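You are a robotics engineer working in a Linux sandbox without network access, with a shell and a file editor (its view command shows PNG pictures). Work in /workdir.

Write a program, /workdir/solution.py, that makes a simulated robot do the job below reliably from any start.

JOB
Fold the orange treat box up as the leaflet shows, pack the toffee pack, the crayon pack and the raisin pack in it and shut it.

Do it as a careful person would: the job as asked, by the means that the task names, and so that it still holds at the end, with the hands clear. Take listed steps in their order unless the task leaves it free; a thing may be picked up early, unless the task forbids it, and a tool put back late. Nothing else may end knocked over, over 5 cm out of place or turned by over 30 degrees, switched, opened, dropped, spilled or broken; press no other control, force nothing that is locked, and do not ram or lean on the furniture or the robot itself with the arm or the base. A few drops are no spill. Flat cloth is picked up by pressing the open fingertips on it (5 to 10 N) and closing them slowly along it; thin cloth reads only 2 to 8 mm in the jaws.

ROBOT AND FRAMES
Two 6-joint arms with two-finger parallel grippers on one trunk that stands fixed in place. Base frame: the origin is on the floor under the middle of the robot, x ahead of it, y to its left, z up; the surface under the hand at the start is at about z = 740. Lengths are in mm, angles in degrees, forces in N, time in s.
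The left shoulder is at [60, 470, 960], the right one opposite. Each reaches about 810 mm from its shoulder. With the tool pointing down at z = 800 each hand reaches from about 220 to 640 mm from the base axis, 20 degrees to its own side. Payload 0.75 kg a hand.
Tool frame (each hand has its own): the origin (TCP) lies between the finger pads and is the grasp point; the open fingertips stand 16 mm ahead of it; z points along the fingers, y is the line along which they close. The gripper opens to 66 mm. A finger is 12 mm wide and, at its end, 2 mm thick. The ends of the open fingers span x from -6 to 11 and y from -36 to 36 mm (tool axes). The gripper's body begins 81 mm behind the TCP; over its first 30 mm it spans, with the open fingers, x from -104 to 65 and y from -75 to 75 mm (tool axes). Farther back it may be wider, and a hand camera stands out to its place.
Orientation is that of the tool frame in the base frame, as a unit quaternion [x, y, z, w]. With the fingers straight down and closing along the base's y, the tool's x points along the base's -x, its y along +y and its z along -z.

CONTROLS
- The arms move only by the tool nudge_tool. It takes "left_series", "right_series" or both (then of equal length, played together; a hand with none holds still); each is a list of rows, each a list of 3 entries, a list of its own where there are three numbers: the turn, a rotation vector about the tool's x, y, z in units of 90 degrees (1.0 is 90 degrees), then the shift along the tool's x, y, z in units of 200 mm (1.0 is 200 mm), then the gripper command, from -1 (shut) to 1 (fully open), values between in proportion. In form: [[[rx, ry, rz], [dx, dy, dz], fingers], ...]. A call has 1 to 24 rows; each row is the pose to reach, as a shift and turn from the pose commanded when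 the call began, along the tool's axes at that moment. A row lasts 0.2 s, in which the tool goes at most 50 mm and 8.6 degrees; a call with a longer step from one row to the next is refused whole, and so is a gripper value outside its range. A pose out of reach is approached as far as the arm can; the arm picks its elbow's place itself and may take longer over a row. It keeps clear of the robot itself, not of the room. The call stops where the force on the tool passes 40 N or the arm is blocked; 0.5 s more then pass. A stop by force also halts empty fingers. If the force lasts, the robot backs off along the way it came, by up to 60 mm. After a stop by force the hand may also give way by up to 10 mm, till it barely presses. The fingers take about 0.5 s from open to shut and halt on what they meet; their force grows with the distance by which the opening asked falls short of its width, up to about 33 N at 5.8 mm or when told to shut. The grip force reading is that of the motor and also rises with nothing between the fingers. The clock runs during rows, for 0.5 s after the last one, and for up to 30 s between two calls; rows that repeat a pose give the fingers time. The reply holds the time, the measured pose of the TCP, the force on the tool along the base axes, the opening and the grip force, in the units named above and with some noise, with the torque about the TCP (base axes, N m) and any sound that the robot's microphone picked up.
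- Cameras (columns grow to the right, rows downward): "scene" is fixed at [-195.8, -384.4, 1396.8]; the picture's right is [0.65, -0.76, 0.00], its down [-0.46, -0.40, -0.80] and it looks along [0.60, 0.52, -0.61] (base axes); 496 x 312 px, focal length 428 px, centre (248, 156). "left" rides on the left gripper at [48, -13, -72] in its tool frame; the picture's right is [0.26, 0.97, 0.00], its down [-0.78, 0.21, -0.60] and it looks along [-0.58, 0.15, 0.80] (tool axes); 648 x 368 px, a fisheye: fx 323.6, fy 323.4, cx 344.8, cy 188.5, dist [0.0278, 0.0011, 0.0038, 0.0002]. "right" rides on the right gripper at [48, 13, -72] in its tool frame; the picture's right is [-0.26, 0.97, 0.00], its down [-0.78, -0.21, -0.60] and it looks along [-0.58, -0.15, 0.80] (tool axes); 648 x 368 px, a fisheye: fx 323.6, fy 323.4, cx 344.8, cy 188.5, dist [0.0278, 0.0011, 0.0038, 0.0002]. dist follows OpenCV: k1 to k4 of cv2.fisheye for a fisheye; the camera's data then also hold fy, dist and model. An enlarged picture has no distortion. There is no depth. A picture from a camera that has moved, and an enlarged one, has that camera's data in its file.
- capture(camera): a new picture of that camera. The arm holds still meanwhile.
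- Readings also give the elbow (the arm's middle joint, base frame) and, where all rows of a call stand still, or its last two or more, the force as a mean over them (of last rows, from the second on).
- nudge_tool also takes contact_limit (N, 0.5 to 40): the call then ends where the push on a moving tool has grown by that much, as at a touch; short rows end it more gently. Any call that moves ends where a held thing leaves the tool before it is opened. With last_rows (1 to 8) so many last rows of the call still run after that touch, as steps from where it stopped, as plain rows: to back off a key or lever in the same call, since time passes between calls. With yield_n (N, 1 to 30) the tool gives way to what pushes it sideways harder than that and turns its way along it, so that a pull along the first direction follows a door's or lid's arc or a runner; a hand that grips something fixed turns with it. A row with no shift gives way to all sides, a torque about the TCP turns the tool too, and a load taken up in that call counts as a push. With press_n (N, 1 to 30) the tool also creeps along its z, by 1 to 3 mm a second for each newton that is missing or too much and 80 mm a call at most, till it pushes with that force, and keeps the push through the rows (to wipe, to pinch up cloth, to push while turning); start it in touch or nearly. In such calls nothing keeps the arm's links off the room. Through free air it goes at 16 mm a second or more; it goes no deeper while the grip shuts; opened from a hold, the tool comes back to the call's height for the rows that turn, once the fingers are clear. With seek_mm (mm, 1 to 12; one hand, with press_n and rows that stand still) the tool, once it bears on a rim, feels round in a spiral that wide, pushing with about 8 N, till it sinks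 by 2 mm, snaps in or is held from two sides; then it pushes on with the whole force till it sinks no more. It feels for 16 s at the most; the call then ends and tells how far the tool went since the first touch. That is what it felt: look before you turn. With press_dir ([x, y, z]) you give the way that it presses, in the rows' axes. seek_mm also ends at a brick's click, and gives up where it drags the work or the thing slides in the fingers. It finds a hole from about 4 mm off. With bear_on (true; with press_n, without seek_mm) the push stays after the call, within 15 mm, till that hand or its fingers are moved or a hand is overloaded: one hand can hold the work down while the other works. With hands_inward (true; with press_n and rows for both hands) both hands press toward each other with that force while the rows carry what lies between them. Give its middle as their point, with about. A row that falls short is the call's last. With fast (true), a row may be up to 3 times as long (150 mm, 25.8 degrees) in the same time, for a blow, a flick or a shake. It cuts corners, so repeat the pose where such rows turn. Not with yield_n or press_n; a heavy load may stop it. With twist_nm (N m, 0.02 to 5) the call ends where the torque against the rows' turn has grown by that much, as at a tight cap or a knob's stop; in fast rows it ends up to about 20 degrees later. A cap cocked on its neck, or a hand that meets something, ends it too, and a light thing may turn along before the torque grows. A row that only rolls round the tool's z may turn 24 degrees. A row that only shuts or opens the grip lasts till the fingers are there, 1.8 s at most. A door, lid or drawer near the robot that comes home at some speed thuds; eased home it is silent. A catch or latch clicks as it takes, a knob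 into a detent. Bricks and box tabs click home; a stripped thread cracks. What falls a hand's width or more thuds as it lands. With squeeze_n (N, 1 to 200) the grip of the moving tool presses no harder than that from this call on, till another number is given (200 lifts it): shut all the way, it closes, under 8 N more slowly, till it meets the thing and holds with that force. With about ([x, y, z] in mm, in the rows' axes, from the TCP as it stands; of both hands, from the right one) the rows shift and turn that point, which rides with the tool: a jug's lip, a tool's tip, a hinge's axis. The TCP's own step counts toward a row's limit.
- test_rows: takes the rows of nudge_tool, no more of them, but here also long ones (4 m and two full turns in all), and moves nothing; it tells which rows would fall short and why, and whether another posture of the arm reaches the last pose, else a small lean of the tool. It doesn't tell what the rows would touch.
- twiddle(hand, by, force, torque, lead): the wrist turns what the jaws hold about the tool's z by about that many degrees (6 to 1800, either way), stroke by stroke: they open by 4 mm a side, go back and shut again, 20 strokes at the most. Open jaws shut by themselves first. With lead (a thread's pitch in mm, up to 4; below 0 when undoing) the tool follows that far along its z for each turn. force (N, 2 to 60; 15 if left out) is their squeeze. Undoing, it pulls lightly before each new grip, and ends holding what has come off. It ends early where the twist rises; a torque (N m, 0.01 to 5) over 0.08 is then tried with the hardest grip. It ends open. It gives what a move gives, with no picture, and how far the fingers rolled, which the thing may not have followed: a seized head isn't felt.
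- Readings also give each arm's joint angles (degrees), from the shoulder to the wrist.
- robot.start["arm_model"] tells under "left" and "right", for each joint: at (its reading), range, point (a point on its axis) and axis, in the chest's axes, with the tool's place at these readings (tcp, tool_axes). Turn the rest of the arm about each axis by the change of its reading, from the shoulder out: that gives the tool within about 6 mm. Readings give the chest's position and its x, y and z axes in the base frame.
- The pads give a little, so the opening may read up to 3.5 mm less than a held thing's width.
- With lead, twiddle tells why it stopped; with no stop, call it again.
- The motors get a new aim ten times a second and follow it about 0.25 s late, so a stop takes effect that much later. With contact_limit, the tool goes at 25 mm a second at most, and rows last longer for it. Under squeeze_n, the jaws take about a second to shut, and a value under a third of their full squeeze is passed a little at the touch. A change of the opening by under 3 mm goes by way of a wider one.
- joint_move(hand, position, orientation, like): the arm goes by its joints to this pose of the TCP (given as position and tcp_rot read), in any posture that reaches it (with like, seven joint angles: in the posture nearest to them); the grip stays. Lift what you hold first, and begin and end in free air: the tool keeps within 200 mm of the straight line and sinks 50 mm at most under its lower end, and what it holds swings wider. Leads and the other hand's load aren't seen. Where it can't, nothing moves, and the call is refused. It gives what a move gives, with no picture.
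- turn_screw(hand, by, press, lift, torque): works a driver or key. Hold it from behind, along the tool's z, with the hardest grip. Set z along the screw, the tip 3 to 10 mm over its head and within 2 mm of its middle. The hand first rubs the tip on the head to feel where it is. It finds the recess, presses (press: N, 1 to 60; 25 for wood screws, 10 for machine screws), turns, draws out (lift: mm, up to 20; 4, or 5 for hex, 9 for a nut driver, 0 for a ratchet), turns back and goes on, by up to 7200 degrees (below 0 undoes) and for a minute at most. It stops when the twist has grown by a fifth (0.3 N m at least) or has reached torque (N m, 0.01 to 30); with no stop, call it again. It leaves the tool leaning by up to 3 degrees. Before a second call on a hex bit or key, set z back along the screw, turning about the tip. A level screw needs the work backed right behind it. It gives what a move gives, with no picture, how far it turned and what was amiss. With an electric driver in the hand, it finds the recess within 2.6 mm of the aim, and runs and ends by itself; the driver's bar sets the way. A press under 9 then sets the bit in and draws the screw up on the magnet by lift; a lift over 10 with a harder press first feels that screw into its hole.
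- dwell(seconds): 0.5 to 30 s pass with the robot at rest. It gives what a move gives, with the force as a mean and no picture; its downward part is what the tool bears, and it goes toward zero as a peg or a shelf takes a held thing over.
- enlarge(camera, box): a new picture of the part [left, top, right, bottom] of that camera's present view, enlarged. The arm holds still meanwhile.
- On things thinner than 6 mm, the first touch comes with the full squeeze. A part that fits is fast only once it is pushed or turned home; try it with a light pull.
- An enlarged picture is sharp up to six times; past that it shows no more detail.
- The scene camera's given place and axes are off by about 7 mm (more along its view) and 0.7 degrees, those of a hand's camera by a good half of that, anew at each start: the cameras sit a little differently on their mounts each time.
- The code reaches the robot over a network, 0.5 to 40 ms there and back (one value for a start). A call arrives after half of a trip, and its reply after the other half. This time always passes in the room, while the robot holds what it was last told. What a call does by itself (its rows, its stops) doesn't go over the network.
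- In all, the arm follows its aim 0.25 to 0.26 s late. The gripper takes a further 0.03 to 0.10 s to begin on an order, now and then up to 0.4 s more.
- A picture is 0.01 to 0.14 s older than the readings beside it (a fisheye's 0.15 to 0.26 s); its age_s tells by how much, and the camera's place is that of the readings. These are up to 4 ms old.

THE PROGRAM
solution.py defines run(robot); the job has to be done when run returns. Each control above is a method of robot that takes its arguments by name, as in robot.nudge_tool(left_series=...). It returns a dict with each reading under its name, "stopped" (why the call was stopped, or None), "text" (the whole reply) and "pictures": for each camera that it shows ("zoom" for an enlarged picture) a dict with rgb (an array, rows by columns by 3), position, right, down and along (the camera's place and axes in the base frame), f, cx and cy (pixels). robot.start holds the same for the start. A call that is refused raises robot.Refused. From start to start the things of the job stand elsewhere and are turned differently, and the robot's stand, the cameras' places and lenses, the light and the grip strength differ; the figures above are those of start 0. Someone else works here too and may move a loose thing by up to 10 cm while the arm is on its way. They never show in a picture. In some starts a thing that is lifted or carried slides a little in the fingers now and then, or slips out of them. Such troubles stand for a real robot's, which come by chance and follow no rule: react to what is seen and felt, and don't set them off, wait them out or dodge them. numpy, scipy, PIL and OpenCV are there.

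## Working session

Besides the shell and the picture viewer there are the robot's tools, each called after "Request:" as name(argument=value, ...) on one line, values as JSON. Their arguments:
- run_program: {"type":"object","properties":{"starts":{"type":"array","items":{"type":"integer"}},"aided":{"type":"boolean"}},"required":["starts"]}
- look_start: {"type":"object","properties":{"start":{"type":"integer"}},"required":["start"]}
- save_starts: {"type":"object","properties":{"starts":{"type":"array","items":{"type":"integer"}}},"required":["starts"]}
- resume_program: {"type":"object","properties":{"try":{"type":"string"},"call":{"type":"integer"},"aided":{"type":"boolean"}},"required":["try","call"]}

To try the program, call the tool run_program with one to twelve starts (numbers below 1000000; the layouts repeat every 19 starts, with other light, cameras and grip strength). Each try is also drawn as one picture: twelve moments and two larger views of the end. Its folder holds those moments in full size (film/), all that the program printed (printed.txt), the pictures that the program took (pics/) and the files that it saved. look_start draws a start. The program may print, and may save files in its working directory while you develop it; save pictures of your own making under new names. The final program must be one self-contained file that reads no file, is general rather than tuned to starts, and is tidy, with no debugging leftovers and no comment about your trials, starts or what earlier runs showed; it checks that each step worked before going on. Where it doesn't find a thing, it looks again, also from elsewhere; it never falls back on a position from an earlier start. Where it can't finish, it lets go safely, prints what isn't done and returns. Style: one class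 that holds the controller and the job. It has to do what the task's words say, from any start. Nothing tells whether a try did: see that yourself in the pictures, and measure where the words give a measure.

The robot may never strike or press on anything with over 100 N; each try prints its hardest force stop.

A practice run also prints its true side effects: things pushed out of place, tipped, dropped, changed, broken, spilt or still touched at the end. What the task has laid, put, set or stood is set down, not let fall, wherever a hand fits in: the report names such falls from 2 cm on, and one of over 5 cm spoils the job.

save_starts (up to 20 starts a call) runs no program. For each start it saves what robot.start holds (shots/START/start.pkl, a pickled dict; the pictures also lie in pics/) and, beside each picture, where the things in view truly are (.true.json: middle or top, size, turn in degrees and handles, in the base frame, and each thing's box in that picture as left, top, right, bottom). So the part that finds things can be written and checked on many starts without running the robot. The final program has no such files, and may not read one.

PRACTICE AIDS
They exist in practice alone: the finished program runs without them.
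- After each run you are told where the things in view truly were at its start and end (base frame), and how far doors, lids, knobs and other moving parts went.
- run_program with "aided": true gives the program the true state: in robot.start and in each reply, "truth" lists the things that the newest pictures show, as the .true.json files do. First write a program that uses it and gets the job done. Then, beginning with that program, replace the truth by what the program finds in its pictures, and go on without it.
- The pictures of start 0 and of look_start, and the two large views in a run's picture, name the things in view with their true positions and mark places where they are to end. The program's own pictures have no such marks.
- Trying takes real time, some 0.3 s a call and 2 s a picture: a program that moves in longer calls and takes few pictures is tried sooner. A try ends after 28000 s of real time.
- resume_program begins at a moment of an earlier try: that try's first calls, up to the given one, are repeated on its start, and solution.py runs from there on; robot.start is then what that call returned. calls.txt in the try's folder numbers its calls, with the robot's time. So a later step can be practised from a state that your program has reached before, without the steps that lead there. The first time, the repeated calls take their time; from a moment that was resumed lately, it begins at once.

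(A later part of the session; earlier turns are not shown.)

```bash
cd /workdir && cat dev.py
```

```text
import pickle, os, copy
np.set_printoptions(precision=1, suppress=True, linewidth=200)
SHORT={'front wall':'F','back wall':'B','lid':'LID','tuck flap':'TK','left front ear':'lfe','right front ear':'rfe','left back ear':'lbe','right back ear':'rbe','left outer wall':'lo','left wall top':'lt','left inner wall':'li','right outer wall':'ro','right wall top':'rt','right inner wall':'ri','left lid wing':'lw','right lid wing':'rw'}
class Spy:
    def __init__(s, robot): s.r=robot; s.n=0; s.start=robot.start; s.Refused=robot.Refused; s.truth=robot.start.get('truth'); s.T={}; s.note(robot.start)
    def note(s,r):
        if r.get('truth'):
            s.truth=r['truth']
            for t in r['truth']: s.T[t['name']]=t
    def __getattr__(s,k):
        f=getattr(s.r,k)
        def g(**kw):
            r=f(**kw); s.n+=1; s.note(r)
            odd=[l for l in r['text'].split('\n') if not l.startswith(('t:','left_','right_','chest','taken','left joints allow','right joints allow','truth'))]
            if odd and k!='enlarge': print('   !',s.n,' | '.join(odd)[:200])
            return r
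        return g
class Dev(BoxPacker):
    def __init__(s, robot, state=None):
        spy=Spy(robot)
        if state:
            d=pickle.load(open(state,'rb')); spy.n=d.pop('n'); s.__dict__.update(d); s.robot=spy
            if type(robot).__name__=='Mock': robot.sync(s)
        else: super().__init__(spy)
    def mark(s,name):
        d={k:v for k,v in s.__dict__.items() if k!='robot'}; d['n']=s.robot.n; d.setdefault('scene',s.robot.start.get('pictures',{}).get('scene'))
        pickle.dump(d,open(name+'.pkl','wb')); print('MARK',name,'call',s.robot.n,'t',s.reply['t'])
    def true_box(s):
        b=s.robot.T['orange treat box']; s.origin=np.array([b['centre'][0],b['centre'][1],TABLE]); s.axes=turn(UP,b['yaw']+90)
    def cal5(s):
        s.arms['left'].offset=np.radians([-2.65,-0.68,0.64,6.6,0.58,-1.16]); s.arms['right'].offset=np.radians([.18,-.16,.23,.32,-.86,-2.93])
        s.arms['left'].mount=np.array([6.22,.09,-1.58,.003,-.005,0]); s.arms['right'].mount=np.array([-4.84,-4.71,9.6,.003,.002,0])
    def say(s,tag='',hands=HANDS):
        o='%d %s'%(s.robot.n,tag)
        for h in hands:
            p=s.to_box(s.pose(h)[0]); o+=' %s%s e%s'%(h[0].upper(),p,p-s.to_box(s.pose(h,True)[0]))
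        T={t['name']:t for t in s.robot.truth or []}
        b=T.get('orange treat box')
        if b: o+=' box%s %.0f t%s'%(s.to_box(b['centre']).round(),b['yaw']+90-np.degrees(np.arctan2(s.axes[1,0],s.axes[0,0])),b['tilt'])
        o+=' '+' '.join('%s=%.0f'%(v,T['orange treat box '+k]['now']) for k,v in SHORT.items() if 'orange treat box '+k in T and abs(T['orange treat box '+k]['now'])>2.5)
        for k,nm,e in (('back wall','back ear',1),('front wall','front ear',-1),('lid','lid wing',1)):
            if 'orange treat box '+k in T: continue
            for sd,sg in (('left',1),('right',-1)):
                t=T.get('orange treat box %s %s'%(sd,nm))
                if t:
                    a=np.array(t['axis'])@s.axes*sg*e; v=np.degrees(np.arctan2(a[2],a[0]*e))
                    if abs(v)>1.5: o+=' %s~%.0f'%(SHORT[k],v)
                    break
        print(o)
    def shot(s,r=150,at=(30,0,30)):
        p=getattr(s,'scene',None) or s.robot.start['pictures']['scene']
        s.scene=p; d=s.to_base(at)-p['position']; z=d@p['along']; u=p['cx']+p['f']*(d@p['right'])/z; v=p['cy']+p['f']*(d@p['down'])/z; w=p['f']*r/z
        s.robot.enlarge(camera='scene',box=[int(max(0,u-w*1.4)),int(max(0,v-w*.88)),int(min(496,u+w*1.4)),int(min(312,v+w*.88))])
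    def probe(s,h,tip,frame,n=24):
        a=s.arms[h]; p0,r0=forward(a,a.sent)[:2]; p=np.array(tip,float)-frame@TIP
        if type(s.robot.r).__name__=='Mock': return
        rows=[[(rotvec(r0.T@frame)*k/n/(np.pi/2)).tolist(),(r0.T@(p-p0)*k/n/200).tolist(),1] for k in range(1,n+1)]
        print('probe from',p0+r0@TIP,'to',tip,s.robot.r.test_rows(**{h+'_series':rows})['text'][:170].replace('\n',' ')); s.robot.n+=1
def fin(p,R,w=66):
    y=R[:,1]*np.sign(R[2,1]); return np.array(p,float)+y*w/2
MOCK=lambda c: type(c.robot.r).__name__=='Mock'
def pin(a,out,facing,tilt,w,g=None):
    R=attitude(facing,tilt,out); d=heading(out)*np.cos(np.radians(tilt))+UP*np.sin(np.radians(tilt))
    return (np.array(a,float)+d*w/2,R,w if g is None else g)
def rep(c,t,h): c.say(t+' F%s w%.1f'%(np.round(c.reply[h+'_wrist_force']).astype(int),c.reply[h+'_grip_width']),[h])
def pinch(c,h,xy,out,facing,push=12,sq=8,top=45):
    a=lambda z:(xy[0],xy[1],z); G=lambda *r,**k:c.go(**k,**{h:list(r)})
    G(pin(a(60),out,facing,-2.6,66),pin(a(10),out,facing,-2.6,66),step=30,exact=True)
    G(pin(a(3),out,facing,-2.6,66),step=3,hold=1); G(pin(a(3),out,facing,-2.6,60),step=3,hold=1)
    c.arms[h].push=-push*UP*(not MOCK(c)); G(pin(a(3.5),out,facing,-2.6,60),step=3)
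    c.options=dict(squeeze_n=sq); G(pin(a(3.5),out,facing,-2.6,57,40),step=6,hold=1); rep(c,'squeeze',h)
    G(*[pin(a(3.5+t/25),out,facing,t,57.5-t*t/420,36) for t in np.linspace(0,top,10)],step=12); rep(c,'tilted',h)
    c.arms[h].push=np.zeros(3); w=57.5-top*top/420
    G(pin(a(9),out,facing,top,w,36),pin(a(12),out,facing,top,66,66),step=6,hold=1)
    G(pin(a(60),out,facing,top*.6,66,66),step=20); rep(c,'away',h)
def arc(hinge,out,r,deg,off=0):
    a=np.radians(deg); u=heading(out)*np.cos(a)+UP*np.sin(a); n=heading(out)*np.sin(a)-UP*np.cos(a)
    return np.array(hinge,float)+u*r+n*off
def drag(c,h,goal,th,at=(0,20),force=10):
    G=lambda *r,**k:c.go(**k,**{h:list(r)}); A=attitude(0)
    G(((*at,60),A,66),((*at,10),),step=30,exact=True); G(((*at,4),),step=3,hold=1)
    c.arms[h].push=-force*UP*(not MOCK(c)); G(((*at,3),),step=3); rep(c,"pressed",h)
    p=c.to_box(c.pose(h)[0]); p[2]=3
    c.origin=np.array([*goal,TABLE]); c.axes=turn(UP,th)
    G((p,A),step=6,hold=1); rep(c,'dragged',h)
    c.arms[h].push=np.zeros(3); G((p+[0,0,4],),(p+[0,0,50],),step=10); rep(c,'up',h)
    if not MOCK(c): c.true_box()
def hold(c,h,xy,A,force=12,via=(),w=66):
    G=lambda *r,**k:c.go(**k,**{h:list(r)})
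    G(*via,((*xy,70),A,w),((*xy,11),),step=30,exact=True); G(((*xy,4),),step=3,hold=1); c.press(h,force)
def unhold(c,h,up=70):
    p=c.to_box(c.pose(h)[0]); c.go(step=15,**{h:[(p+[0,0,6],),(p+[0,0,up],)]})
def wallpath(P,out,lo,hi,r=37):
    return [(arc(P,out,48,a)-[0,0,12] if a<=70 else arc(P,out,r,a,3),) for a in list(np.arange(lo,hi,8))+[hi]]
def pinch2(c,h,edge,out,facing,push=15,sq=10,top=40):
    xy=np.array(edge)-heading(out)[:2]*61.5
    a=lambda z:(xy[0],xy[1],z); G=lambda *r,**k:c.go(**k,**{h:list(r)})
    G(pin(a(60),out,facing,-2.6,66),pin(a(10),out,facing,-2.6,66),step=30,exact=True)
    G(pin(a(3),out,facing,-2.6,66),step=3,hold=1); G(pin(a(3),out,facing,-2.6,57),step=2,hold=1); rep(c,'closed',h)
    c.arms[h].push=-push*UP*(not MOCK(c)); G(pin(a(3.5),out,facing,-2.6,57),step=3)
    c.options=dict(squeeze_n=sq); G(pin(a(3.5),out,facing,-2.6,55,40),step=6,hold=1); rep(c,'squeeze',h)
    w0=55 if MOCK(c) else c.reply[h+'_grip_width']
    G(*[pin(a(3.5+t/25),out,facing,t,w0-t*t/450,40) for t in np.linspace(0,top,10)],step=12,hold=3); rep(c,'tilted',h)
    c.arms[h].push=np.zeros(3); w=w0-top*top/450
    G(pin(a(8),out,facing,top,w,40),pin(a(10),out,facing,top,66,66),step=6,hold=1)
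    G(pin(a(60),out,facing,top*.6,66,66),step=20); rep(c,'away',h)
def fork(e,sg,phi,L=48,az=0,s0=25,u0=29,back=12,up=1):
    """tip point and frame for holding the ear of wall e on side sg."""
    p=np.radians(phi); Lr=np.radians(L); a=np.radians(az)
    h=np.array([e*np.cos(p),0,np.sin(p)]); n=np.array([-e*np.sin(p),0,np.cos(p)]); Y=np.array([0,sg,0.])
    d=(-Y*np.cos(a)+np.array([np.sin(a),0,0]))*np.sin(Lr)-UP*np.cos(Lr); b=np.arctan((d@n)/(d@Y))
    u=Y*np.cos(b)+n*np.sin(b); m=-Y*np.sin(b)+n*np.cos(b)
    x=np.cross(m,d)
    if x@h*up>0: x,m=-x,-m
    return np.array([e*51.5,sg*80,1.5])+s0*h+u0*u+d*back, np.c_[x,m,d]
def crank(c,e,top=170,h='left',dwell=0):
    fk=lambda a:fork(e,1,a,np.interp(a,(0,60,120,170),(45,38,38,45)),np.interp(a,(60,140),(0,-14*(e<0))),up=-1)
    p,A=fk(0)
    if e<0: c.go(step=30,left=[((20,130,130),)])
    c.go(step=30,left=[((p[0],125,100),A,16),((p[0],134,50),)])
    c.go(step=20,exact=True,left=[((p[0],134,16),)])
    c.go(step=4,hold=1,left=[(p+[0,17,3],),(p+[0,2,4],)]); rep(c,'in',h)
    c.options=dict(squeeze_n=200); c.go(step=5,hold=2,left=[(p+[0,0,2],A,0)]); rep(c,'grip',h)
    for lo,hi in ((10,60),(70,120),(130,top)):
        c.go(step=14,hold=1,left=[fk(a) for a in np.arange(lo,hi+1,5)]); rep(c,'to %d'%hi,h)
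    if dwell: c.take_reply(c.robot.dwell(seconds=dwell)); rep(c,'dwelt',h)
    c.go(step=14,hold=1,left=[fk(a) for a in range(140,79,-10)])
    p,A=fk(80); c.go(step=10,hold=3,left=[(p,A,30)])
    c.go(step=15,left=[(p+[0,4,10],),(p+[12*(e>0),22,70],),(p+[18*(e>0),28,110],)]); rep(c,'off',h)
def ang(c,k,d):
    t=c.robot.T.get('orange treat box '+{v:k for k,v in SHORT.items()}[k]); return d if MOCK(c) or not t else t['now']
def ear(c,e,sg,phi,top=170,r=33,s=11):
    h=HANDS[sg<0]; G=lambda *r,**k:c.go(**k,**{h:list(r)})
    A=attitude(*{(1,1):(178,44,-56),(-1,1):(167,41,-104),(1,-1):(-21,28,32),(-1,-1):(-38,24,94)}[e,sg])
    p=np.radians(phi); hh=np.array([e*np.cos(p),0,np.sin(p)]); n=np.array([-e*np.sin(p),0,np.cos(p)]); Y=np.array([0,sg,0.])
    def P(a,more=0):
        a=np.radians(a); u=Y*np.cos(a)+n*np.sin(a); o=Y*np.sin(a)-n*np.cos(a)
        q=np.array([e*51.5,sg*80,1.5])+s*hh+r*u+o*(1.5+5.5*abs(o@A[:,0])+2*abs(o@A[:,1])+more); q[2]=max(q[2],16); return q
    q=P(0,26); c.travel(h,(e*30,sg*155,110),A,0); G((q*[1,0,0]+[0,sg*160,50],),(q*[1,0,0]+[0,sg*145,20],),step=30,exact=True)
    G((q,),step=15)
    for lo,hi in ((0,90),(100,140),(150,top)):
        G(*[(P(a),) for a in range(lo,hi+1,10)],step=8,hold=1); rep(c,'ear %d'%hi,h)
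    G(*[(P(a),) for a in range(160,59,-20)],step=12); G((P(60)+[0,sg*25,50],),(P(60)+[0,sg*30,100],),step=20); rep(c,'off',h)

def roll1(c,sg,edge=16):
    h=HANDS[sg<0]; G=lambda *r,**k:c.go(**k,**{h:list(r)}); A=attitude(0,30,0); Y=np.array([0,sg,0.]); w=60
    def B(y,z): return (np.array([0,sg*(y-w/2),z]),A,w)
    c.travel(h,(0,sg*150,110),A,w)
    ze=1.5+51.5*np.sin(np.radians(edge)); G(B(200,50),B(200,max(ze-8,7)),step=20,exact=True)
    a0=np.degrees(np.arctan2(ze-1.5,106))
    def E(a,over): a=np.radians(a); return B(83.2+106*np.cos(a)-over,1.5+106*np.sin(a)-8)
    G(E(a0,0),E(a0,8),step=4,hold=1); rep(c,'touch',h)
    for lo,hi in ((12,30),(36,60),(66,90)):
        G(*[E(a,8-a/12) for a in range(lo,hi+1,6)],step=12,hold=1); rep(c,'lift %d'%hi,h)
def inner(sg,a1,a2,r,off=0):
    return on_panel({'left outer':a1,'left top':a2/2,'left inner':a2/2},'left inner',(0,139+r,-off))*[1,sg,1]
def roll2(c,sg):
    h=HANDS[sg<0]; G=lambda *r,**k:c.go(**k,**{h:list(r)}); Y=np.array([0,sg,0.]); w=60
    G(*[(inner(sg,90,a,np.interp(a,(0,90),(42,36)))-Y*(w/2+1)+UP*2.6*a/90,None,w) for a in range(10,91,10)],step=8,hold=1); rep(c,'over',h)
    p=inner(sg,90,90,36)+UP*2.6
    G(*[(p-Y*(v/2+1),None,v) for v in (45,30,15,0)],(p,None,0),step=8,hold=1); rep(c,'shut',h)
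    def S(a,r=34,b=86):
        p=inner(sg,90,a,r)+UP*2.6; ya=p[1]*sg+(1 if a<150 else 0); return (np.array([0,sg*(ya+b)/2,p[2]]),None,b-ya)
    G(*[(p+Y*v/2,None,v) for v in (12,24,36,48)],step=8,hold=1); rep(c,'open',h)
    for lo,hi in ((100,130),(140,160),(170,180)):
        G(*[S(a,b=np.interp(a,(90,120),(92,86))) for a in range(lo,hi+1,10)],step=6,hold=1); rep(c,'roll %d'%hi,h)
    G((S(180)[0],None,0),hold=3); rep(c,'squeezed',h)
    G((S(180)[0],None,40),hold=3); rep(c,'let go',h)
    G((S(180)[0]+[-40,0,70],),step=15); rep(c,'off',h)
def roll3(c,sg):
    h=HANDS[sg<0]; G=lambda *r,**k:c.go(**k,**{h:list(r)})
    def S(ya,z,yb=None):
        yb=ya+46 if yb is None else yb; return (np.array([0,sg*(ya+yb)/2,z+2.6]),None,yb-ya)
    G(S(0,82,60),step=10); G(S(30,105,90),S(90,115),S(170,105),step=20,hold=1); rep(c,'back',h)
    G(S(180,50),step=20); G(S(140,54),S(100,66),S(72,76),S(54,70,102),step=8,hold=1); rep(c,'up',h)
    G(S(46,58,100),S(44,42,98),step=6,hold=1); rep(c,'over',h)
    G(S(48,35,90),S(54,29,87),step=6,hold=1); rep(c,'roll',h)
    G(S(62,24,86),step=6,hold=1); rep(c,'roll',h)
    G(S(73,21,86),step=5,hold=1); rep(c,'roll',h)
    p=S(75,21,85)[0]
    G((p,None,0),hold=3); rep(c,'squeezed',h); c.mark('squeezed')
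    G((p,None,40),hold=3); rep(c,'let go',h)
def wallin(c,e,top=88):
    h='left'; G=lambda *r,**k:c.go(**k,**{h:list(r)})
    A=attitude(170,42,-100); c.travel(h,(e*60,160,110),A,0)
    x=lambda a:e*(51.5+36/np.tan(np.radians(a))+7.5)
    G(((e*(120 if e>0 else 92),150,60),),((e*(120 if e>0 else 92),90,40),),step=25)
    G(((x(60),62,36),),((x(top),62,36),),step=8,hold=1); rep(c,'wall in',h)
    G(((e*80,75,40),),((e*(115 if e>0 else 85),130,70),),((e*(115 if e>0 else 85),160,110),),step=20); rep(c,'off',h)
def roll4(c,sg):
    h=HANDS[sg<0]; G=lambda *r,**k:c.go(**k,**{h:list(r)}); Y=np.array([0,sg,0.])
    def Bp(y,z): return (np.array([0,sg*(y-30),z+2.6]),None,60)
    G(Bp(70,88),Bp(56,74),Bp(50,58),step=8,hold=1); rep(c,'over',h)
    G(Bp(56,74),Bp(75,90),Bp(110,112),step=12)
    def S(ya,z,yb=None):
        yb=ya+46 if yb is None else yb; return (np.array([0,sg*(ya+yb)/2,z+2.6]),None,yb-ya)
    G(S(80,118),S(160,112),step=20,hold=1); rep(c,'back',h)
    G(S(165,66),step=20); G(S(128,76),S(100,86),S(74,86),step=8,hold=1); rep(c,'up',h)
    G(S(60,74,108),S(54,58,104),step=6,hold=1); rep(c,'over',h)
    G(S(53,42,100),step=6,hold=1); rep(c,'roll',h)
    G(S(56,31,92),step=6,hold=1); rep(c,'roll',h)
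    G(S(64,23,87),step=6,hold=1); rep(c,'roll',h)
    G(S(73,21,86),step=5,hold=1); rep(c,'roll',h)
    p=S(75,21,85)[0]
    G((p,None,0),hold=3); rep(c,'squeezed',h); c.mark('squeezed')
    G((p,None,40),hold=3); rep(c,'let go',h)
def wallin2(c,e,sg,top=88):
    h=HANDS[sg<0]; G=lambda *r,**k:c.go(**k,**{h:list(r)})
    if e>0:
        c.travel(h,(80,sg*165,130),attitude(0,38,-sg*85),0); x=lambda a:51.5+95/np.tan(np.radians(a))+7.5
        G(((125,sg*150,100),),((125,sg*88,90),),step=25); G(((x(top),sg*88,95),),step=10,hold=1); rep(c,'wall in',h)
        G(((100,sg*100,95),),((100,sg*150,120),),step=20)
    else:
        c.travel(h,(-70,sg*110,110),attitude(0,20,-sg*70),0); x=lambda a:-(51.5+36/np.tan(np.radians(a))+7.5)
        G(((-92,sg*70,70),),((-92,sg*62,36),),step=25); G(((x(top),sg*62,36),),step=8,hold=1); rep(c,'wall in',h)
        G(((-85,sg*62,40),),((-85,sg*90,110),),step=20)
    rep(c,'off',h)
def lift(c,sg):
    h=HANDS[sg<0]; G=lambda *r,**k:c.go(**k,**{h:list(r)}); A=attitude(0,30,0); w=60
    def B(y,z): return (np.array([0,sg*(y-w/2),z]),A,w)
    c.travel(h,(0,sg*150,110),A,w)
    A=attitude(0,30,0); A=turn((1,0,0),-sg*6)@A
    B=lambda y,z:(np.array([0,sg*y,z])+A[:,1]*np.sign(A[1,1])*(-sg*w/2),A,w)
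    G(B(198,50),B(198,10),step=20,exact=True); G(B(198,3.5),step=3,hold=1); rep(c,'down',h)
    G(B(190,3.5),B(180,3.5),step=3,hold=1); rep(c,'touch',h)
    def E(a,over): a=np.radians(a); return B(83.2+107*np.cos(a)-over,max(3.5,1.5+107*np.sin(a)-min(8,a*40)))
    for lo,hi in ((3,12),(15,30),(36,60),(66,90)):
        G(*[E(a,10-a/9) for a in range(lo,hi+1,3)],step=12,hold=1); rep(c,'lift %d'%hi,h)
def over(c,sg):
    h=HANDS[sg<0]; G=lambda *r,**k:c.go(**k,**{h:list(r)}); A=attitude(0,30,0)
    def Bp(y,z): return (np.array([0,sg*(y-30),z+2.6]),A,60)
    G(Bp(84,84),Bp(70,76),step=8,hold=1); rep(c,'over',h)
    G(Bp(58,64),Bp(53,52),step=8,hold=1); rep(c,'over',h)
    G(Bp(56,70),Bp(75,90),Bp(110,112),step=12)
    G(Bp(140,118),Bp(215,112),step=20,hold=1); rep(c,'back',h)
def roll5(c,sg):
    h=HANDS[sg<0]; G=lambda *r,**k:c.go(**k,**{h:list(r)})
    def S(ya,z,yb=None):
        yb=ya+46 if yb is None else yb; return (np.array([0,sg*(ya+yb)/2,z+2.6]),attitude(0,30,0),yb-ya)
    G(S(165,100),S(165,62),step=20); G(S(135,70),S(105,80),S(76,80),step=8,hold=1); rep(c,'up',h)
    G(S(58,70,108),S(50,56,104),step=6,hold=1); rep(c,'over',h)
    G(S(48,40,98),step=6,hold=1); rep(c,'roll',h)
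    G(S(52,28,90),step=6,hold=1); rep(c,'roll',h)
    G(S(62,20,87),step=6,hold=1); rep(c,'roll',h)
    G(S(73,17,86),step=5,hold=1); rep(c,'roll',h)
    p=S(75,17,85)[0]
    G((p,None,0),hold=3); rep(c,'squeezed',h); c.mark('squeezed')
    G((p,None,40),hold=3); rep(c,'let go',h)
def roll6(c,sg):
    h=HANDS[sg<0]; G=lambda *r,**k:c.go(**k,**{h:list(r)})
    def S(ya,z,yb=None):
        yb=ya+46 if yb is None else yb; return (np.array([0,sg*(ya+yb)/2,z+2.6]),attitude(0,30,0),yb-ya)
    def P(f,th): c.arms[h].push=c.axes@np.array([0,-sg*np.cos(np.radians(th)),-np.sin(np.radians(th))])*f*(not MOCK(c))
    G(S(165,100),S(165,62),step=20); G(S(135,70),S(105,80),S(76,80),step=8)
    P(4,70); G(S(58,70,108),S(48,56,104),step=6,hold=1); rep(c,'over',h)
    P(5,105); G(S(45,42,104),step=6,hold=1); rep(c,'roll',h)
    P(5,120); G(S(47,32,102),step=6,hold=1); rep(c,'roll',h); c.mark('half')
    G(S(50,29,90),step=6,hold=1); rep(c,'roll',h)
    P(3,90); G(S(58,22,86),step=6,hold=1); rep(c,'roll',h)
    G(S(66,18,86),step=6,hold=1); rep(c,'roll',h)
    G(S(73,17,86),step=5,hold=1); rep(c,'roll',h)
    p=S(75,17,85)[0]
    G((p,None,0),hold=3); rep(c,'squeezed',h); c.mark('squeezed'); P(0,0)
    G((p,None,40),hold=3); rep(c,'let go',h)

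def earpress(c,sg,f=12):
    h=HANDS[sg<0]; G=lambda *r,**k:c.go(**k,**{h:list(r)}); A=attitude(-sg*90,60,-sg*90)
    c.travel(h,(0,sg*120,110),A,42); G(((0,sg*68,62),),step=20,exact=True); G(((0,sg*68,49),),step=4,hold=1); rep(c,'on ears',h)
    c.arms[h].push=-f*UP*(not MOCK(c)); G(((0,sg*68,46),None,38),((0,sg*68,38),None,12),step=1.5,hold=2); rep(c,'pressed',h)
def lift2(c,sg):
    h=HANDS[sg<0]; G=lambda *r,**k:c.go(**k,**{h:list(r)}); w=60; A=attitude(0,30,0)
    B=lambda y,z:(np.array([0,sg*(y-w/2),z+2.6]),A,w)
    G(B(200,60),B(200,6),step=20,exact=True); G(B(181,6),step=4,hold=1); rep(c,'touch',h)
    def E(a,over,below): a=np.radians(a); return B(83.2+105*np.cos(a)-over,1.5+105*np.sin(a)-below)
    for lo,hi in ((12,30),(33,60),(63,90)):
        G(*[E(a,np.interp(a,(12,40,90),(7,10,2)),np.interp(a,(12,40,90),(15,15,22))) for a in range(lo,hi+1,3)],step=12,hold=1); rep(c,'lift %d'%hi,h)

def roll7(c,sg):
    h=HANDS[sg<0]; G=lambda *r,**k:c.go(**k,**{h:list(r)}); o=HANDS[sg>0]
    def S(ya,z,yb=None):
        yb=ya+46 if yb is None else yb; return (np.array([0,sg*(ya+yb)/2,z+2.6]),attitude(0,30,0),yb-ya)
    G(S(165,100),S(165,62),step=20); G(S(135,70),S(105,80),S(76,80),step=8)
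    G(S(56,68,108),S(46,54,104),step=6,hold=1); rep(c,'over',h)
    G(S(46,38,104),S(52,27,100),step=6,hold=1); rep(c,'roll',h); c.mark('half')
    G(S(58,22,88),step=6,hold=1); rep(c,'roll',h); rep(c,'other',o)
    p=S(75,19,85)[0]
    G((p,None,0),step=20,hold=4); rep(c,'squeezed',h); rep(c,'other',o); c.mark('squeezed')
    G((p,None,40),step=20,hold=3); rep(c,'let go',h)
def roll8(c,sg):
    h=HANDS[sg<0]; G=lambda *r,**k:c.go(**k,**{h:list(r)}); o=HANDS[sg>0]
    def S(ya,z,yb=None):
        yb=ya+46 if yb is None else yb; return (np.array([0,sg*(ya+yb)/2,z+2.6]),attitude(0,30,0),yb-ya)
    G(S(165,100),S(165,54),step=20); G(S(135,56),S(110,68),S(88,73),S(72,70),step=8,hold=1); rep(c,'up',h)
    G(S(62,60),S(58,50),step=6,hold=1); rep(c,'over',h)
    G(S(58,38,104),step=6,hold=1); rep(c,'roll',h)
    G(S(59,26,100),step=6,hold=1); rep(c,'roll',h); c.mark('half')
    G(S(61,20,88),step=6,hold=1); rep(c,'roll',h)
    p=S(75,17,85)[0]
    G((p,None,0),step=20,hold=4); rep(c,'squeezed',h); c.mark('squeezed')
    G((p,None,40),step=20,hold=3); rep(c,'let go',h)
def lift1(c,sg):
    h=HANDS[sg<0]; G=lambda *r,**k:c.go(**k,**{h:list(r)}); A=attitude(0,30,0); w=60
    c.travel(h,(0,sg*150,110),A,w)
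    A=turn((1,0,0),-sg*6)@A
    B=lambda y,z:(np.array([0,sg*y,z])+A[:,1]*np.sign(A[1,1])*(-sg*w/2),A,w)
    G(B(198,50),B(198,10),step=20,exact=True); G(B(198,3.5),step=3,hold=1)
    G(B(190,3.5),B(180,3.5),step=3,hold=1); rep(c,'touch',h)
    def E(a,over): a=np.radians(a); return B(83.2+107*np.cos(a)-over,max(3.5,1.5+107*np.sin(a)-min(8,a*40)))
    G(*[E(a,10+a/5) for a in range(3,31,3)],step=12,hold=1); rep(c,'lift',h)
    G(B(205,50),step=12,hold=1); rep(c,'back',h)
def side(c,sg,mk='',leave=None):
    h=HANDS[sg<0]; G=lambda *r,**k:c.go(**k,**{h:list(r)}); A0=attitude(0,30,0)
    def S(ya,z,w=0,tilt=0):
        lean=np.interp(tilt,(10,18),(30,0)); A=turn((1,0,0),-sg*tilt)@attitude(0,lean,0); return (np.array([0,sg*ya,z+5.2*np.sin(np.radians(lean))])+A[:,1]*np.sign(A[1,1])*sg*w/2,A,w)
    c.travel(h,(0,sg*170,110),S(0,0,0,18)[1],0)
    G(S(200,50,0,18),S(200,8,0,18),step=20,exact=True); G(S(200,1,0,18),step=3,hold=1)
    G(S(192,1,0,18),S(182,1,0,18),step=3,hold=1); rep(c,'touch',h)
    def E(a,over,below,*k): a=np.radians(a); return S(85.2+107*np.cos(a)-over,1.5+107*np.sin(a)-below,*k)
    G(*[E(a,10+a/5,min(10,a*.9),0,18) for a in range(3,31,3)],step=12,hold=1); rep(c,'lift',h)
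    G(S(205,45,0,18),S(203,5,0,18),step=12,hold=1); rep(c,'back',h)
    G(S(183,5,0,18),step=4,hold=1); rep(c,'touch',h)
    for lo,hi in ((12,30),(33,60),(63,87)):
        G(*[E(a,np.interp(a,(12,40,90),(9,12,4)),np.interp(a,(12,40,90),(16,17,24)),np.interp(a,(60,87),(0,46)),np.interp(a,(30,60,87),(18,15,10))) for a in range(lo,hi+1,3)],step=12,hold=1); rep(c,'lift %d'%hi,h)
    c.mark(mk+'up'); side2(c,sg,mk,leave)
def side2(c,sg,mk='',leave=None):
    h=HANDS[sg<0]; G=lambda *r,**k:c.go(**k,**{h:list(r)}); A0=attitude(0,30,0)
    def S(ya,z,w=0,tilt=0):
        lean=np.interp(tilt,(10,18),(30,0)); A=turn((1,0,0),-sg*tilt)@attitude(0,lean,0); return (np.array([0,sg*ya,z+5.2*np.sin(np.radians(lean))])+A[:,1]*np.sign(A[1,1])*sg*w/2,A,w)
    G(S(72,72,46,10),S(62,60,46,10),S(58,50,46,10),step=6,hold=1); rep(c,'over',h)
    G(S(58,36,42,10),step=6,hold=1); rep(c,'roll',h)
    if leave: leave(); rep(c,'left alone',h)
    G(S(59,26,36),step=6,hold=1); rep(c,'roll',h)
    G(S(60,11,30),step=6,hold=1); rep(c,'roll',h)
    G((S(75,11,10)[0],None,0),step=20,hold=5); rep(c,'squeezed',h)
    c.options=dict(squeeze_n=20); c.arms[h].push=-15*UP*(not MOCK(c)); G((S(75,5,10)[0],None,0),step=3,hold=3); rep(c,'down',h); c.arms[h].push=0*UP
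    G((S(75,14,10)[0],None,0),step=10); c.options=dict(squeeze_n=200); G((S(75,14,10)[0],None,30),step=20,hold=2); rep(c,'let go',h)
    G((S(75,90,10)[0],),step=15); c.mark(mk+'rolled')
def wingpose(sg,th,lam,up=1,psi=-6,l=62,u0=27,tilt=0,back=84):
    p=np.radians(psi); t=np.radians(th); L=np.radians(lam); b=np.radians(back)
    h=np.array([-np.sin(p),0,np.cos(p)]); n=np.array([-np.cos(p),0,-np.sin(p)]); Y=np.array([0,sg,0.])
    u=Y*np.cos(t)+n*np.sin(t); d=-(h*np.cos(L)+u*np.sin(L)); x=up*(h*np.sin(L)-u*np.cos(L))
    A=np.c_[x,np.cross(d,x),d]
    return np.array([51.5+49*np.cos(b),sg*72,1.5+49*np.sin(b)])+l*h+u0*u, turn(u,sg*tilt)@A
```

```bash
cd /workdir && cat des.py && echo ---- && cat t2.py && echo ---- && cat mock.py && echo ---- && cat b && echo ---- && cat ex/e23.py ex/e27.py ex/e28.py ex/e29.py && cat lib.py && ls runs | tail -8 && ls runs/053_start5
```

```text
import pickle,numpy as np
exec(open('/workdir/src/a_head.py').read()+open('/workdir/src/b_box.py').read())
np.set_printoptions(precision=0,suppress=True,linewidth=200)
def _pts(o):
    lo,hi=o.min(0),o.max(0); G=np.stack(np.meshgrid(np.arange(lo[0],hi[0],4),np.arange(lo[1],hi[1],4)),-1).reshape(-1,2)
    G=G[[cv2.pointPolygonTest(o.astype(np.float32),(float(x),float(y)),False)>0 for x,y in G]]
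    E=np.concatenate([a+(b-a)*np.linspace(0,1,2+int(np.linalg.norm(b-a)/2))[:,None] for a,b in zip(o,np.roll(o,-1,0))])
    P=np.r_[G,E]; return np.c_[P,np.full(len(P),1.5)]
PTS={k:_pts(p.outline) for k,p in PANELS.items()}
def finger_sd(P,w):
    x,y,z=P[:,0],np.abs(P[:,1])-w/2,16-P[:,2]
    d=np.stack([-z,z-89,np.maximum((-1.7-z*.364-x)*.94,-27-x),np.maximum((x-8.7-z*.26)*.97,x-28),(np.maximum(z-25,0)*.09-y) if w>1 else -99+0*y,np.maximum((y-2-z*.416)*.923,y-27)],1)
    return d.max(1)
def gaps(tip,A,w,ang,skip=()):
    F=folded(ang); o=np.array(tip,float)-A@TIP; out={'f':(99,''),'b':(99,'')}
    for k,P in PTS.items():
        if k in skip: continue
        Q=(P@F[k][0].T+F[k][1]-o)@A; d=finger_sd(Q,w); i=d.argmin()
        out['f']=min(out['f'],(d[i]-1.5,k+'@%d'%(16-Q[i,2])))
        bs=[gap_to_blocks(Q,HAND_BLOCKS[j:j+1]) for j in range(5)]
        out['b']=min(out['b'],(min(bs)-1.5,k+':'+['rail','mot','d405','cam','wrist'][int(np.argmin(bs))]))
    return out
S=pickle.load(open('/workdir/shots/5/start.pkl','rb')); AR={h:make_arm(S,h) for h in HANDS}
def ikq(h,tip,R,flip=False):
    a=AR[h]
    for q4,q6 in ((0,0),(1.4,0),(-1.4,0),(0,2),(0,-2),(1.4,2),(1.4,-2),(-1.4,2),(-1.4,-2)):
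        q=inverse(a,tip-R@TIP,R,np.array([a.rest[0],.6,1.6,q4,-1 if flip else 1.,q6]))
        if q is not None:
            q=(q+np.pi)%(2*np.pi)-np.pi
            if (q[4]>0)!=flip: return q
def room(h,tip,A,org=(370,108),th=0):
    B=turn(UP,th); t=B@np.array(tip,float)+[*org,740]; R=B@A; q=ikq(h,t,R)
    if q is None: return None
    p,r,J,_=forward(AR[h],q); P=block_points(HAND_BLOCKS)@r.T+p; F=J[4]+np.linspace(0,1,8)[:,None]*(J[2]-J[4])
    return np.degrees(q),P[:,2].min()-740,np.maximum(P[:,0]-160,P[:,2]-830).min(),min(np.maximum(430-P[:,1],P[:,2]-885).min(),np.maximum(430-F[:,1],F[:,2]-885).min()-35)
def line(tag,h,tip,A,w,ang,skip=(),**k):
    g=gaps(tip,A,w,ang,skip); r=room(h,tip,A,**k)
    print(tag,np.array(tip,float),'w%.0f'%w,'f %.0f %s | b %.0f %s |'%(*g['f'],*g['b']),'UNREACH' if r is None else 'q%s t%.0f p%.0f k%.0f'%r)
def earpt(e,sg,phi,a,A,r=33,s=11,more=0):
    p=np.radians(phi); hh=np.array([e*np.cos(p),0,np.sin(p)]); n=np.array([-e*np.sin(p),0,np.cos(p)]); Y=np.array([0,sg,0.])
    a=np.radians(a); u=Y*np.cos(a)+n*np.sin(a); o=Y*np.sin(a)-n*np.cos(a)
    q=np.array([e*51.5,sg*80,1.5])+s*hh+r*u+o*(1.5+5.5*abs(o@A[:,0])+2*abs(o@A[:,1])+more); q[2]=max(q[2],16); return q
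def margin(h,tip,A,w,ang,skip=(),fing=None,org=(370,108)):
    r=room(h,tip,A,org=org)
    if r is None: return -99
    q,t,p,k=r; m=min(abs(q[4])-6,t-5,p-20,k+8,(170-abs(q[5]))*.7,(170-abs(q[3]))*.7,(68-q[1])*2,122-q[4])
    if m<0: return m
    g=gaps(tip,A,w,ang,skip); m=min(m,g['b'][0])
    if fing is not None: m=min(m,(g['f'][0]+fing)*5)
    return m
def search(f,lo,hi,n=400,seed=0,top=3):
    rg=np.random.default_rng(seed); lo,hi=np.array(lo,float),np.array(hi,float); R=[]
    def ev(x):
        m=99; bar=max([r[0] for r in R],default=-99)-12
        for v in f(x):
            m=min(m,v)
            if m<bar: break
        return m
    for k in range(n): x=rg.uniform(lo,hi); R.append((ev(x),tuple(x)))
    R.sort(reverse=True); out=[]
    for m,x in R:
        if all(np.abs((np.array(x)-o[1])/(hi-lo+1e-9)).max()>.15 for o in out): out.append([m,np.array(x)])
        if len(out)==top: break
    for o in out:
        for k in range(60):
            x=np.clip(o[1]+rg.normal(size=len(lo))*(hi-lo)*.04*(1-k/70),lo,hi); m=99
            for v in f(x):
                m=min(m,v)
                if m<o[0]: break
            if m>o[0]: o[:]=m,x
        print('  ',o[1],'%.0f'%o[0])
----
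from des import *
src=open('dev.py').read(); exec(src[src.index('def wingpose'):])
TRAY={'front':84,'back':84}
for s in HANDS: TRAY.update({s+' back ear':90,s+' front ear':90,s+' outer':90,s+' top':85,s+' inner':95})
if __name__=='__main__':
 for h,sg in (('left',1),('right',-1)):
  for up in (1,-1):
    for lams in ((10,10,15,25,30),(0,0,10,20,25)):
      o=''
      for th,lam in zip((0,45,90,120,140),lams):
        p,A=wingpose(sg,th,lam,up); r=room(h,p,A); g=gaps(p,A,3,{**TRAY,h+' wing':th},skip=[h+' wing'])
        o+=' | none' if r is None else ' | q2 %2.0f q4 %3.0f q5 %2.0f q6 %4.0f b%2.0f f%2.0f'%(r[0][1],r[0][3],r[0][4],r[0][5],g['b'][0],g['f'][0])
      print(h[0],up,o)
----
import sys,pickle,json,runpy,os,copy,numpy as np
from scipy.spatial.transform import Rotation as Rot
GAP=float(os.environ.get('GAP',20))
class Mock:
    class Refused(Exception): pass
    def __init__(s,G,n,state=None):
        s.G=G; s.start=pickle.load(open(f'/workdir/shots/{n}/start.pkl','rb')); T={}
        for c in ['scene','left','right']:
            for t in json.load(open(f'/workdir/shots/{n}/pics/000_{c}.true.json'))['things']: T[t['name']]=t
        s.start['truth']=list(T.values()); s.t=0; s.calls=0; s.pics=0
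        s.arms={h:G['make_arm'](s.start,h) for h in('left','right')}; s.q={h:a.rest.copy() for h,a in s.arms.items()}; s.c=copy.deepcopy(s.q); s.w={h:66 for h in s.q}
        s.qlog=[]; s.off={h:np.zeros(6) for h in s.q}
    def sync(s,dev):
        for h,a in dev.arms.items(): s.q[h]=a.read.copy(); s.c[h]=a.sent.copy(); s.off[h]=a.offset
    def nudge_tool(s,**kw):
        G=s.G
        H=[h for h in s.q if kw.get(h+'_series') is not None]; base={h:G['forward'](s.arms[h],s.c[h])[:2] for h in H}
        n=len(kw[H[0]+'_series']); assert 1<=n<=24; gaps=[]; low=plat=buck=999
        for k in range(n):
            for h in H:
                r,d,g=kw[h+'_series'][k]; a=s.arms[h]; p0,r0=base[h]
                assert -1<=g<=1
                s.c[h]=G['inverse'](a,p0+r0@np.array(d)*200,r0@G['rot'](np.array(r)*np.pi/2),s.c[h]); s.w[h]=(g+1)*33
                s.q[h]=np.clip(s.q[h],s.c[h]+G['JOINT_LAG'][1],s.c[h]+G['JOINT_LAG'][0])
                s.qlog.append((h,s.q[h].copy()))
            for h in H:
                p,r,J,_=G['forward'](s.arms[h],s.c[h]+s.off[h]); P=G['block_points'](G['HAND_BLOCKS'])@r.T+p
                low=min(low,P[:,2].min()-740); plat=min(plat,np.maximum(P[:,0]-160,P[:,2]-830).min())
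                F=J[4]+np.linspace(0,1,8)[:,None]*(J[2]-J[4]); buck=min(buck,np.maximum(430-P[:,1],P[:,2]-885).min(),np.maximum(430-F[:,1],F[:,2]-885).min()-35)
            gaps.append(G['arm_gap'](s.arms,{h:s.c[h]+s.off[h] for h in s.c},s.w))
        if min(gaps)<GAP: print('   GAP call',s.calls+1,np.round(gaps).astype(int))
        if low<-6 or plat<12 or buck<0: print('   ROOM call',s.calls+1,'table %.0f platform %.0f bucket %.0f'%(low,plat,buck))
        s.t+=n*.2+.5; s.calls+=1
        return s.reply()
    def joint_move(s,hand,position,orientation,like):
        s.c[hand]=np.radians(np.delete(like,2)); s.q[hand]=s.c[hand].copy(); s.t+=3; s.calls+=1; return s.reply()
    def reply(s):
        o=dict(stopped=None,text='t: 0',t=round(s.t,1),truth=s.start['truth'])
        for h,q in s.q.items():
            p,r=s.G['forward'](s.arms[h],q)[:2]
            o[h+'_position']=p; o[h+'_tcp_rot']=Rot.from_matrix(r).as_quat(); o[h+'_joint angles']=np.insert(np.degrees(q),2,0); o[h+'_wrist_force']=[0,0,0]; o[h+'_wrist_torque']=[0,0,0]; o[h+'_grip_width']=s.w[h]; o[h+'_gripper_force']=0
        return o
    def dwell(s,seconds): s.t+=seconds; return s.reply()
    def capture(s,camera): s.pics+=1; return dict(text='taken',stopped=None,pictures={camera:s.start['pictures'][camera]})
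    def enlarge(s,camera,box): s.pics+=1; return dict(text='taken',stopped=None,pictures={'zoom':s.start['pictures'][camera]})
if __name__=='__main__':
    os.makedirs('/tmp/m',exist_ok=True); os.chdir('/tmp/m')
    G=runpy.run_path('/workdir/solution.py')
    m=Mock(G,int(sys.argv[1]) if len(sys.argv)>1 else 5)
    G['run'](m)
    print('mock ok t=%.0f calls=%d pics=%d'%(m.t,m.calls,m.pics))
    for h in m.q:
        Q=np.degrees([q for k,q in m.qlog if k==h])
        if len(Q): print(h,Q.min(0).round(),Q.max(0).round())
----
#!/bin/bash
cd /workdir; cat src/*.py dev.py $1 > solution.py; python3 -m py_compile solution.py
----
def run(robot):
    c=Dev(robot); c.cal5(); c.true_box(); h='left'
    tb=(lambda:None) if MOCK(c) else c.true_box
    drag(c,h,(362,120),0,force=15)
    pinch(c,h,(70,68),90,0,12,8,38); tb()
    pinch(c,h,(-70,68),90,0,12,8,38); tb()
    c.go(step=30,left=[((60,100,110),fork(-1,1,0,45,up=-1)[1],16),((60,100,110),fork(-1,1,90,38,up=-1)[1]),((70,110,110),fork(1,1,0,45,up=-1)[1])])
    hold(c,'right',(0,-118),attitude(0,40,90),15,via=[((0,-150,150),)],w=0); tb(); c.mark('held')
    crank(c,1,dwell=10); tb(); c.mark('wall1')
    crank(c,-1,dwell=10); tb(); c.mark('walls')
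    ear(c,-1,1,80,160); tb()
    ear(c,1,1,77,160); tb(); c.mark('lears')
    unhold(c,'right',60); c.go(step=30,right=[((0,-150,110),)])
    c.travel('left',(0,140,100),attitude(167,41,-104),0); hold(c,'left',(0,112),None,15,w=0); tb()
    ear(c,-1,-1,78,160); tb()
    ear(c,1,-1,72,160); tb(); c.mark('ears')
    earpress(c,-1); c.mark('pressed'); c.shot(110,(0,-40,30))
def run(robot):
    c=Dev(robot,state='/workdir/runs/049_start5/squeezed.pkl'); h='right'; sg=-1
    G=lambda *r,**k:c.go(**k,**{h:list(r)})
    P=lambda z:(0,-80,z)
    for sq,z in ((20,12),(12,10),(8,8)):
        c.options=dict(squeeze_n=sq); c.arms[h].push=-15*UP*(not MOCK(c)); G((P(z),None,0),step=3,hold=3); rep(c,'down %d'%sq,h)
    c.arms[h].push=0*UP
    G((P(19),None,40),step=20,hold=3); rep(c,'let go',h); c.shot(90,(0,-60,20))
def run(robot):
    c=Dev(robot,state='/workdir/runs/049_start5/squeezed.pkl'); h='right'; sg=-1
    G=lambda *r,**k:c.go(**k,**{h:list(r)}); tb=(lambda:None) if MOCK(c) else c.true_box
    P=lambda z:(0,-80,z)
    c.options=dict(squeeze_n=20); c.arms[h].push=-15*UP*(not MOCK(c)); G((P(12),None,0),step=3,hold=3); rep(c,'down',h)
    c.options=dict(squeeze_n=200); G((P(18),None,0),step=3,hold=2); rep(c,'holding',h)
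    unhold(c,'left',60); tb(); c.mark('right')
    def leave():
        c.arms[h].push=0*UP; p=c.to_box(c.pose(h)[0]); G((p,None,0)); G((p,None,30),step=20,hold=2); G((p+[0,-3,40],),(p+[0,-60,90],),step=15)
    side(c,1,leave=leave); c.shot(110,(0,0,30))
def run(robot):
    c=Dev(robot,state='/workdir/runs/052_start5/up.pkl'); h='right'; sg=-1
    G=lambda *r,**k:c.go(**k,**{h:list(r)}); tb=(lambda:None) if MOCK(c) else c.true_box
    def leave():
        c.arms[h].push=0*UP; p=c.to_box(c.pose(h)[0]); G((p,None,0)); G((p,None,30),step=20,hold=2); G((p+[0,-3,40],),(p+[0,-60,90],),step=15)
    side2(c,1,leave=leave); c.go(step=30,left=[((0,200,150),)]); c.mark('tray'); c.shot(110,(0,0,50))
import json,cv2,numpy as np
def load(p):
    d=json.load(open(p.replace('.png','.json')))
    for k in ['position','right','down','along','dist']:
        if k in d: d[k]=np.array(d[k],float)
    d['rgb']=cv2.imread(p)[:,:,::-1].copy()
    return d
def project(pic,P):
    P=np.asarray(P,float)-pic['position']
    x=P@pic['right'];y=P@pic['down'];z=P@pic['along']
    if pic.get('model')=='fisheye':
        r=np.hypot(x,y)+1e-9; t=np.arctan2(r,z); k=pic['dist']
        td=t*(1+k[0]*t**2+k[1]*t**4+k[2]*t**6+k[3]*t**8)
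        return np.stack([pic['cx']+pic['f']*td*x/r,pic['cy']+pic['fy']*td*y/r],-1)
    z=np.maximum(z,1e-6)
    return np.stack([pic['cx']+pic['f']*x/z,pic['cy']+pic.get('fy',pic['f'])*y/z],-1)
def rect(pic,c,th,xr,yr,res,z):
    # rows: -x (back on top), cols: -y
    xs=np.arange(xr[1],xr[0],-res); ys=np.arange(yr[1],yr[0],-res)
    X,Y=np.meshgrid(xs,ys,indexing='ij')
    t=np.radians(th)
    P=np.stack([c[0]+X*np.cos(t)-Y*np.sin(t),c[1]+X*np.sin(t)+Y*np.cos(t),np.full_like(X,z)],-1)
    uv=project(pic,P).astype(np.float32)-0.5
    im=cv2.remap(pic['rgb'],uv[...,0],uv[...,1],cv2.INTER_CUBIC)
    h,w=pic['rgb'].shape[:2]
    ok=(uv[...,0]>1)&(uv[...,0]<w-2)&(uv[...,1]>1)&(uv[...,1]<h-2)
    return im,ok
046_start5
047_start5
048_start5
049_start5
050_start5
051_start5
052_start5
053_start5
calls.txt
film
film.png
pics
printed.txt
rolled.pkl
solution.py
tray.pkl
```

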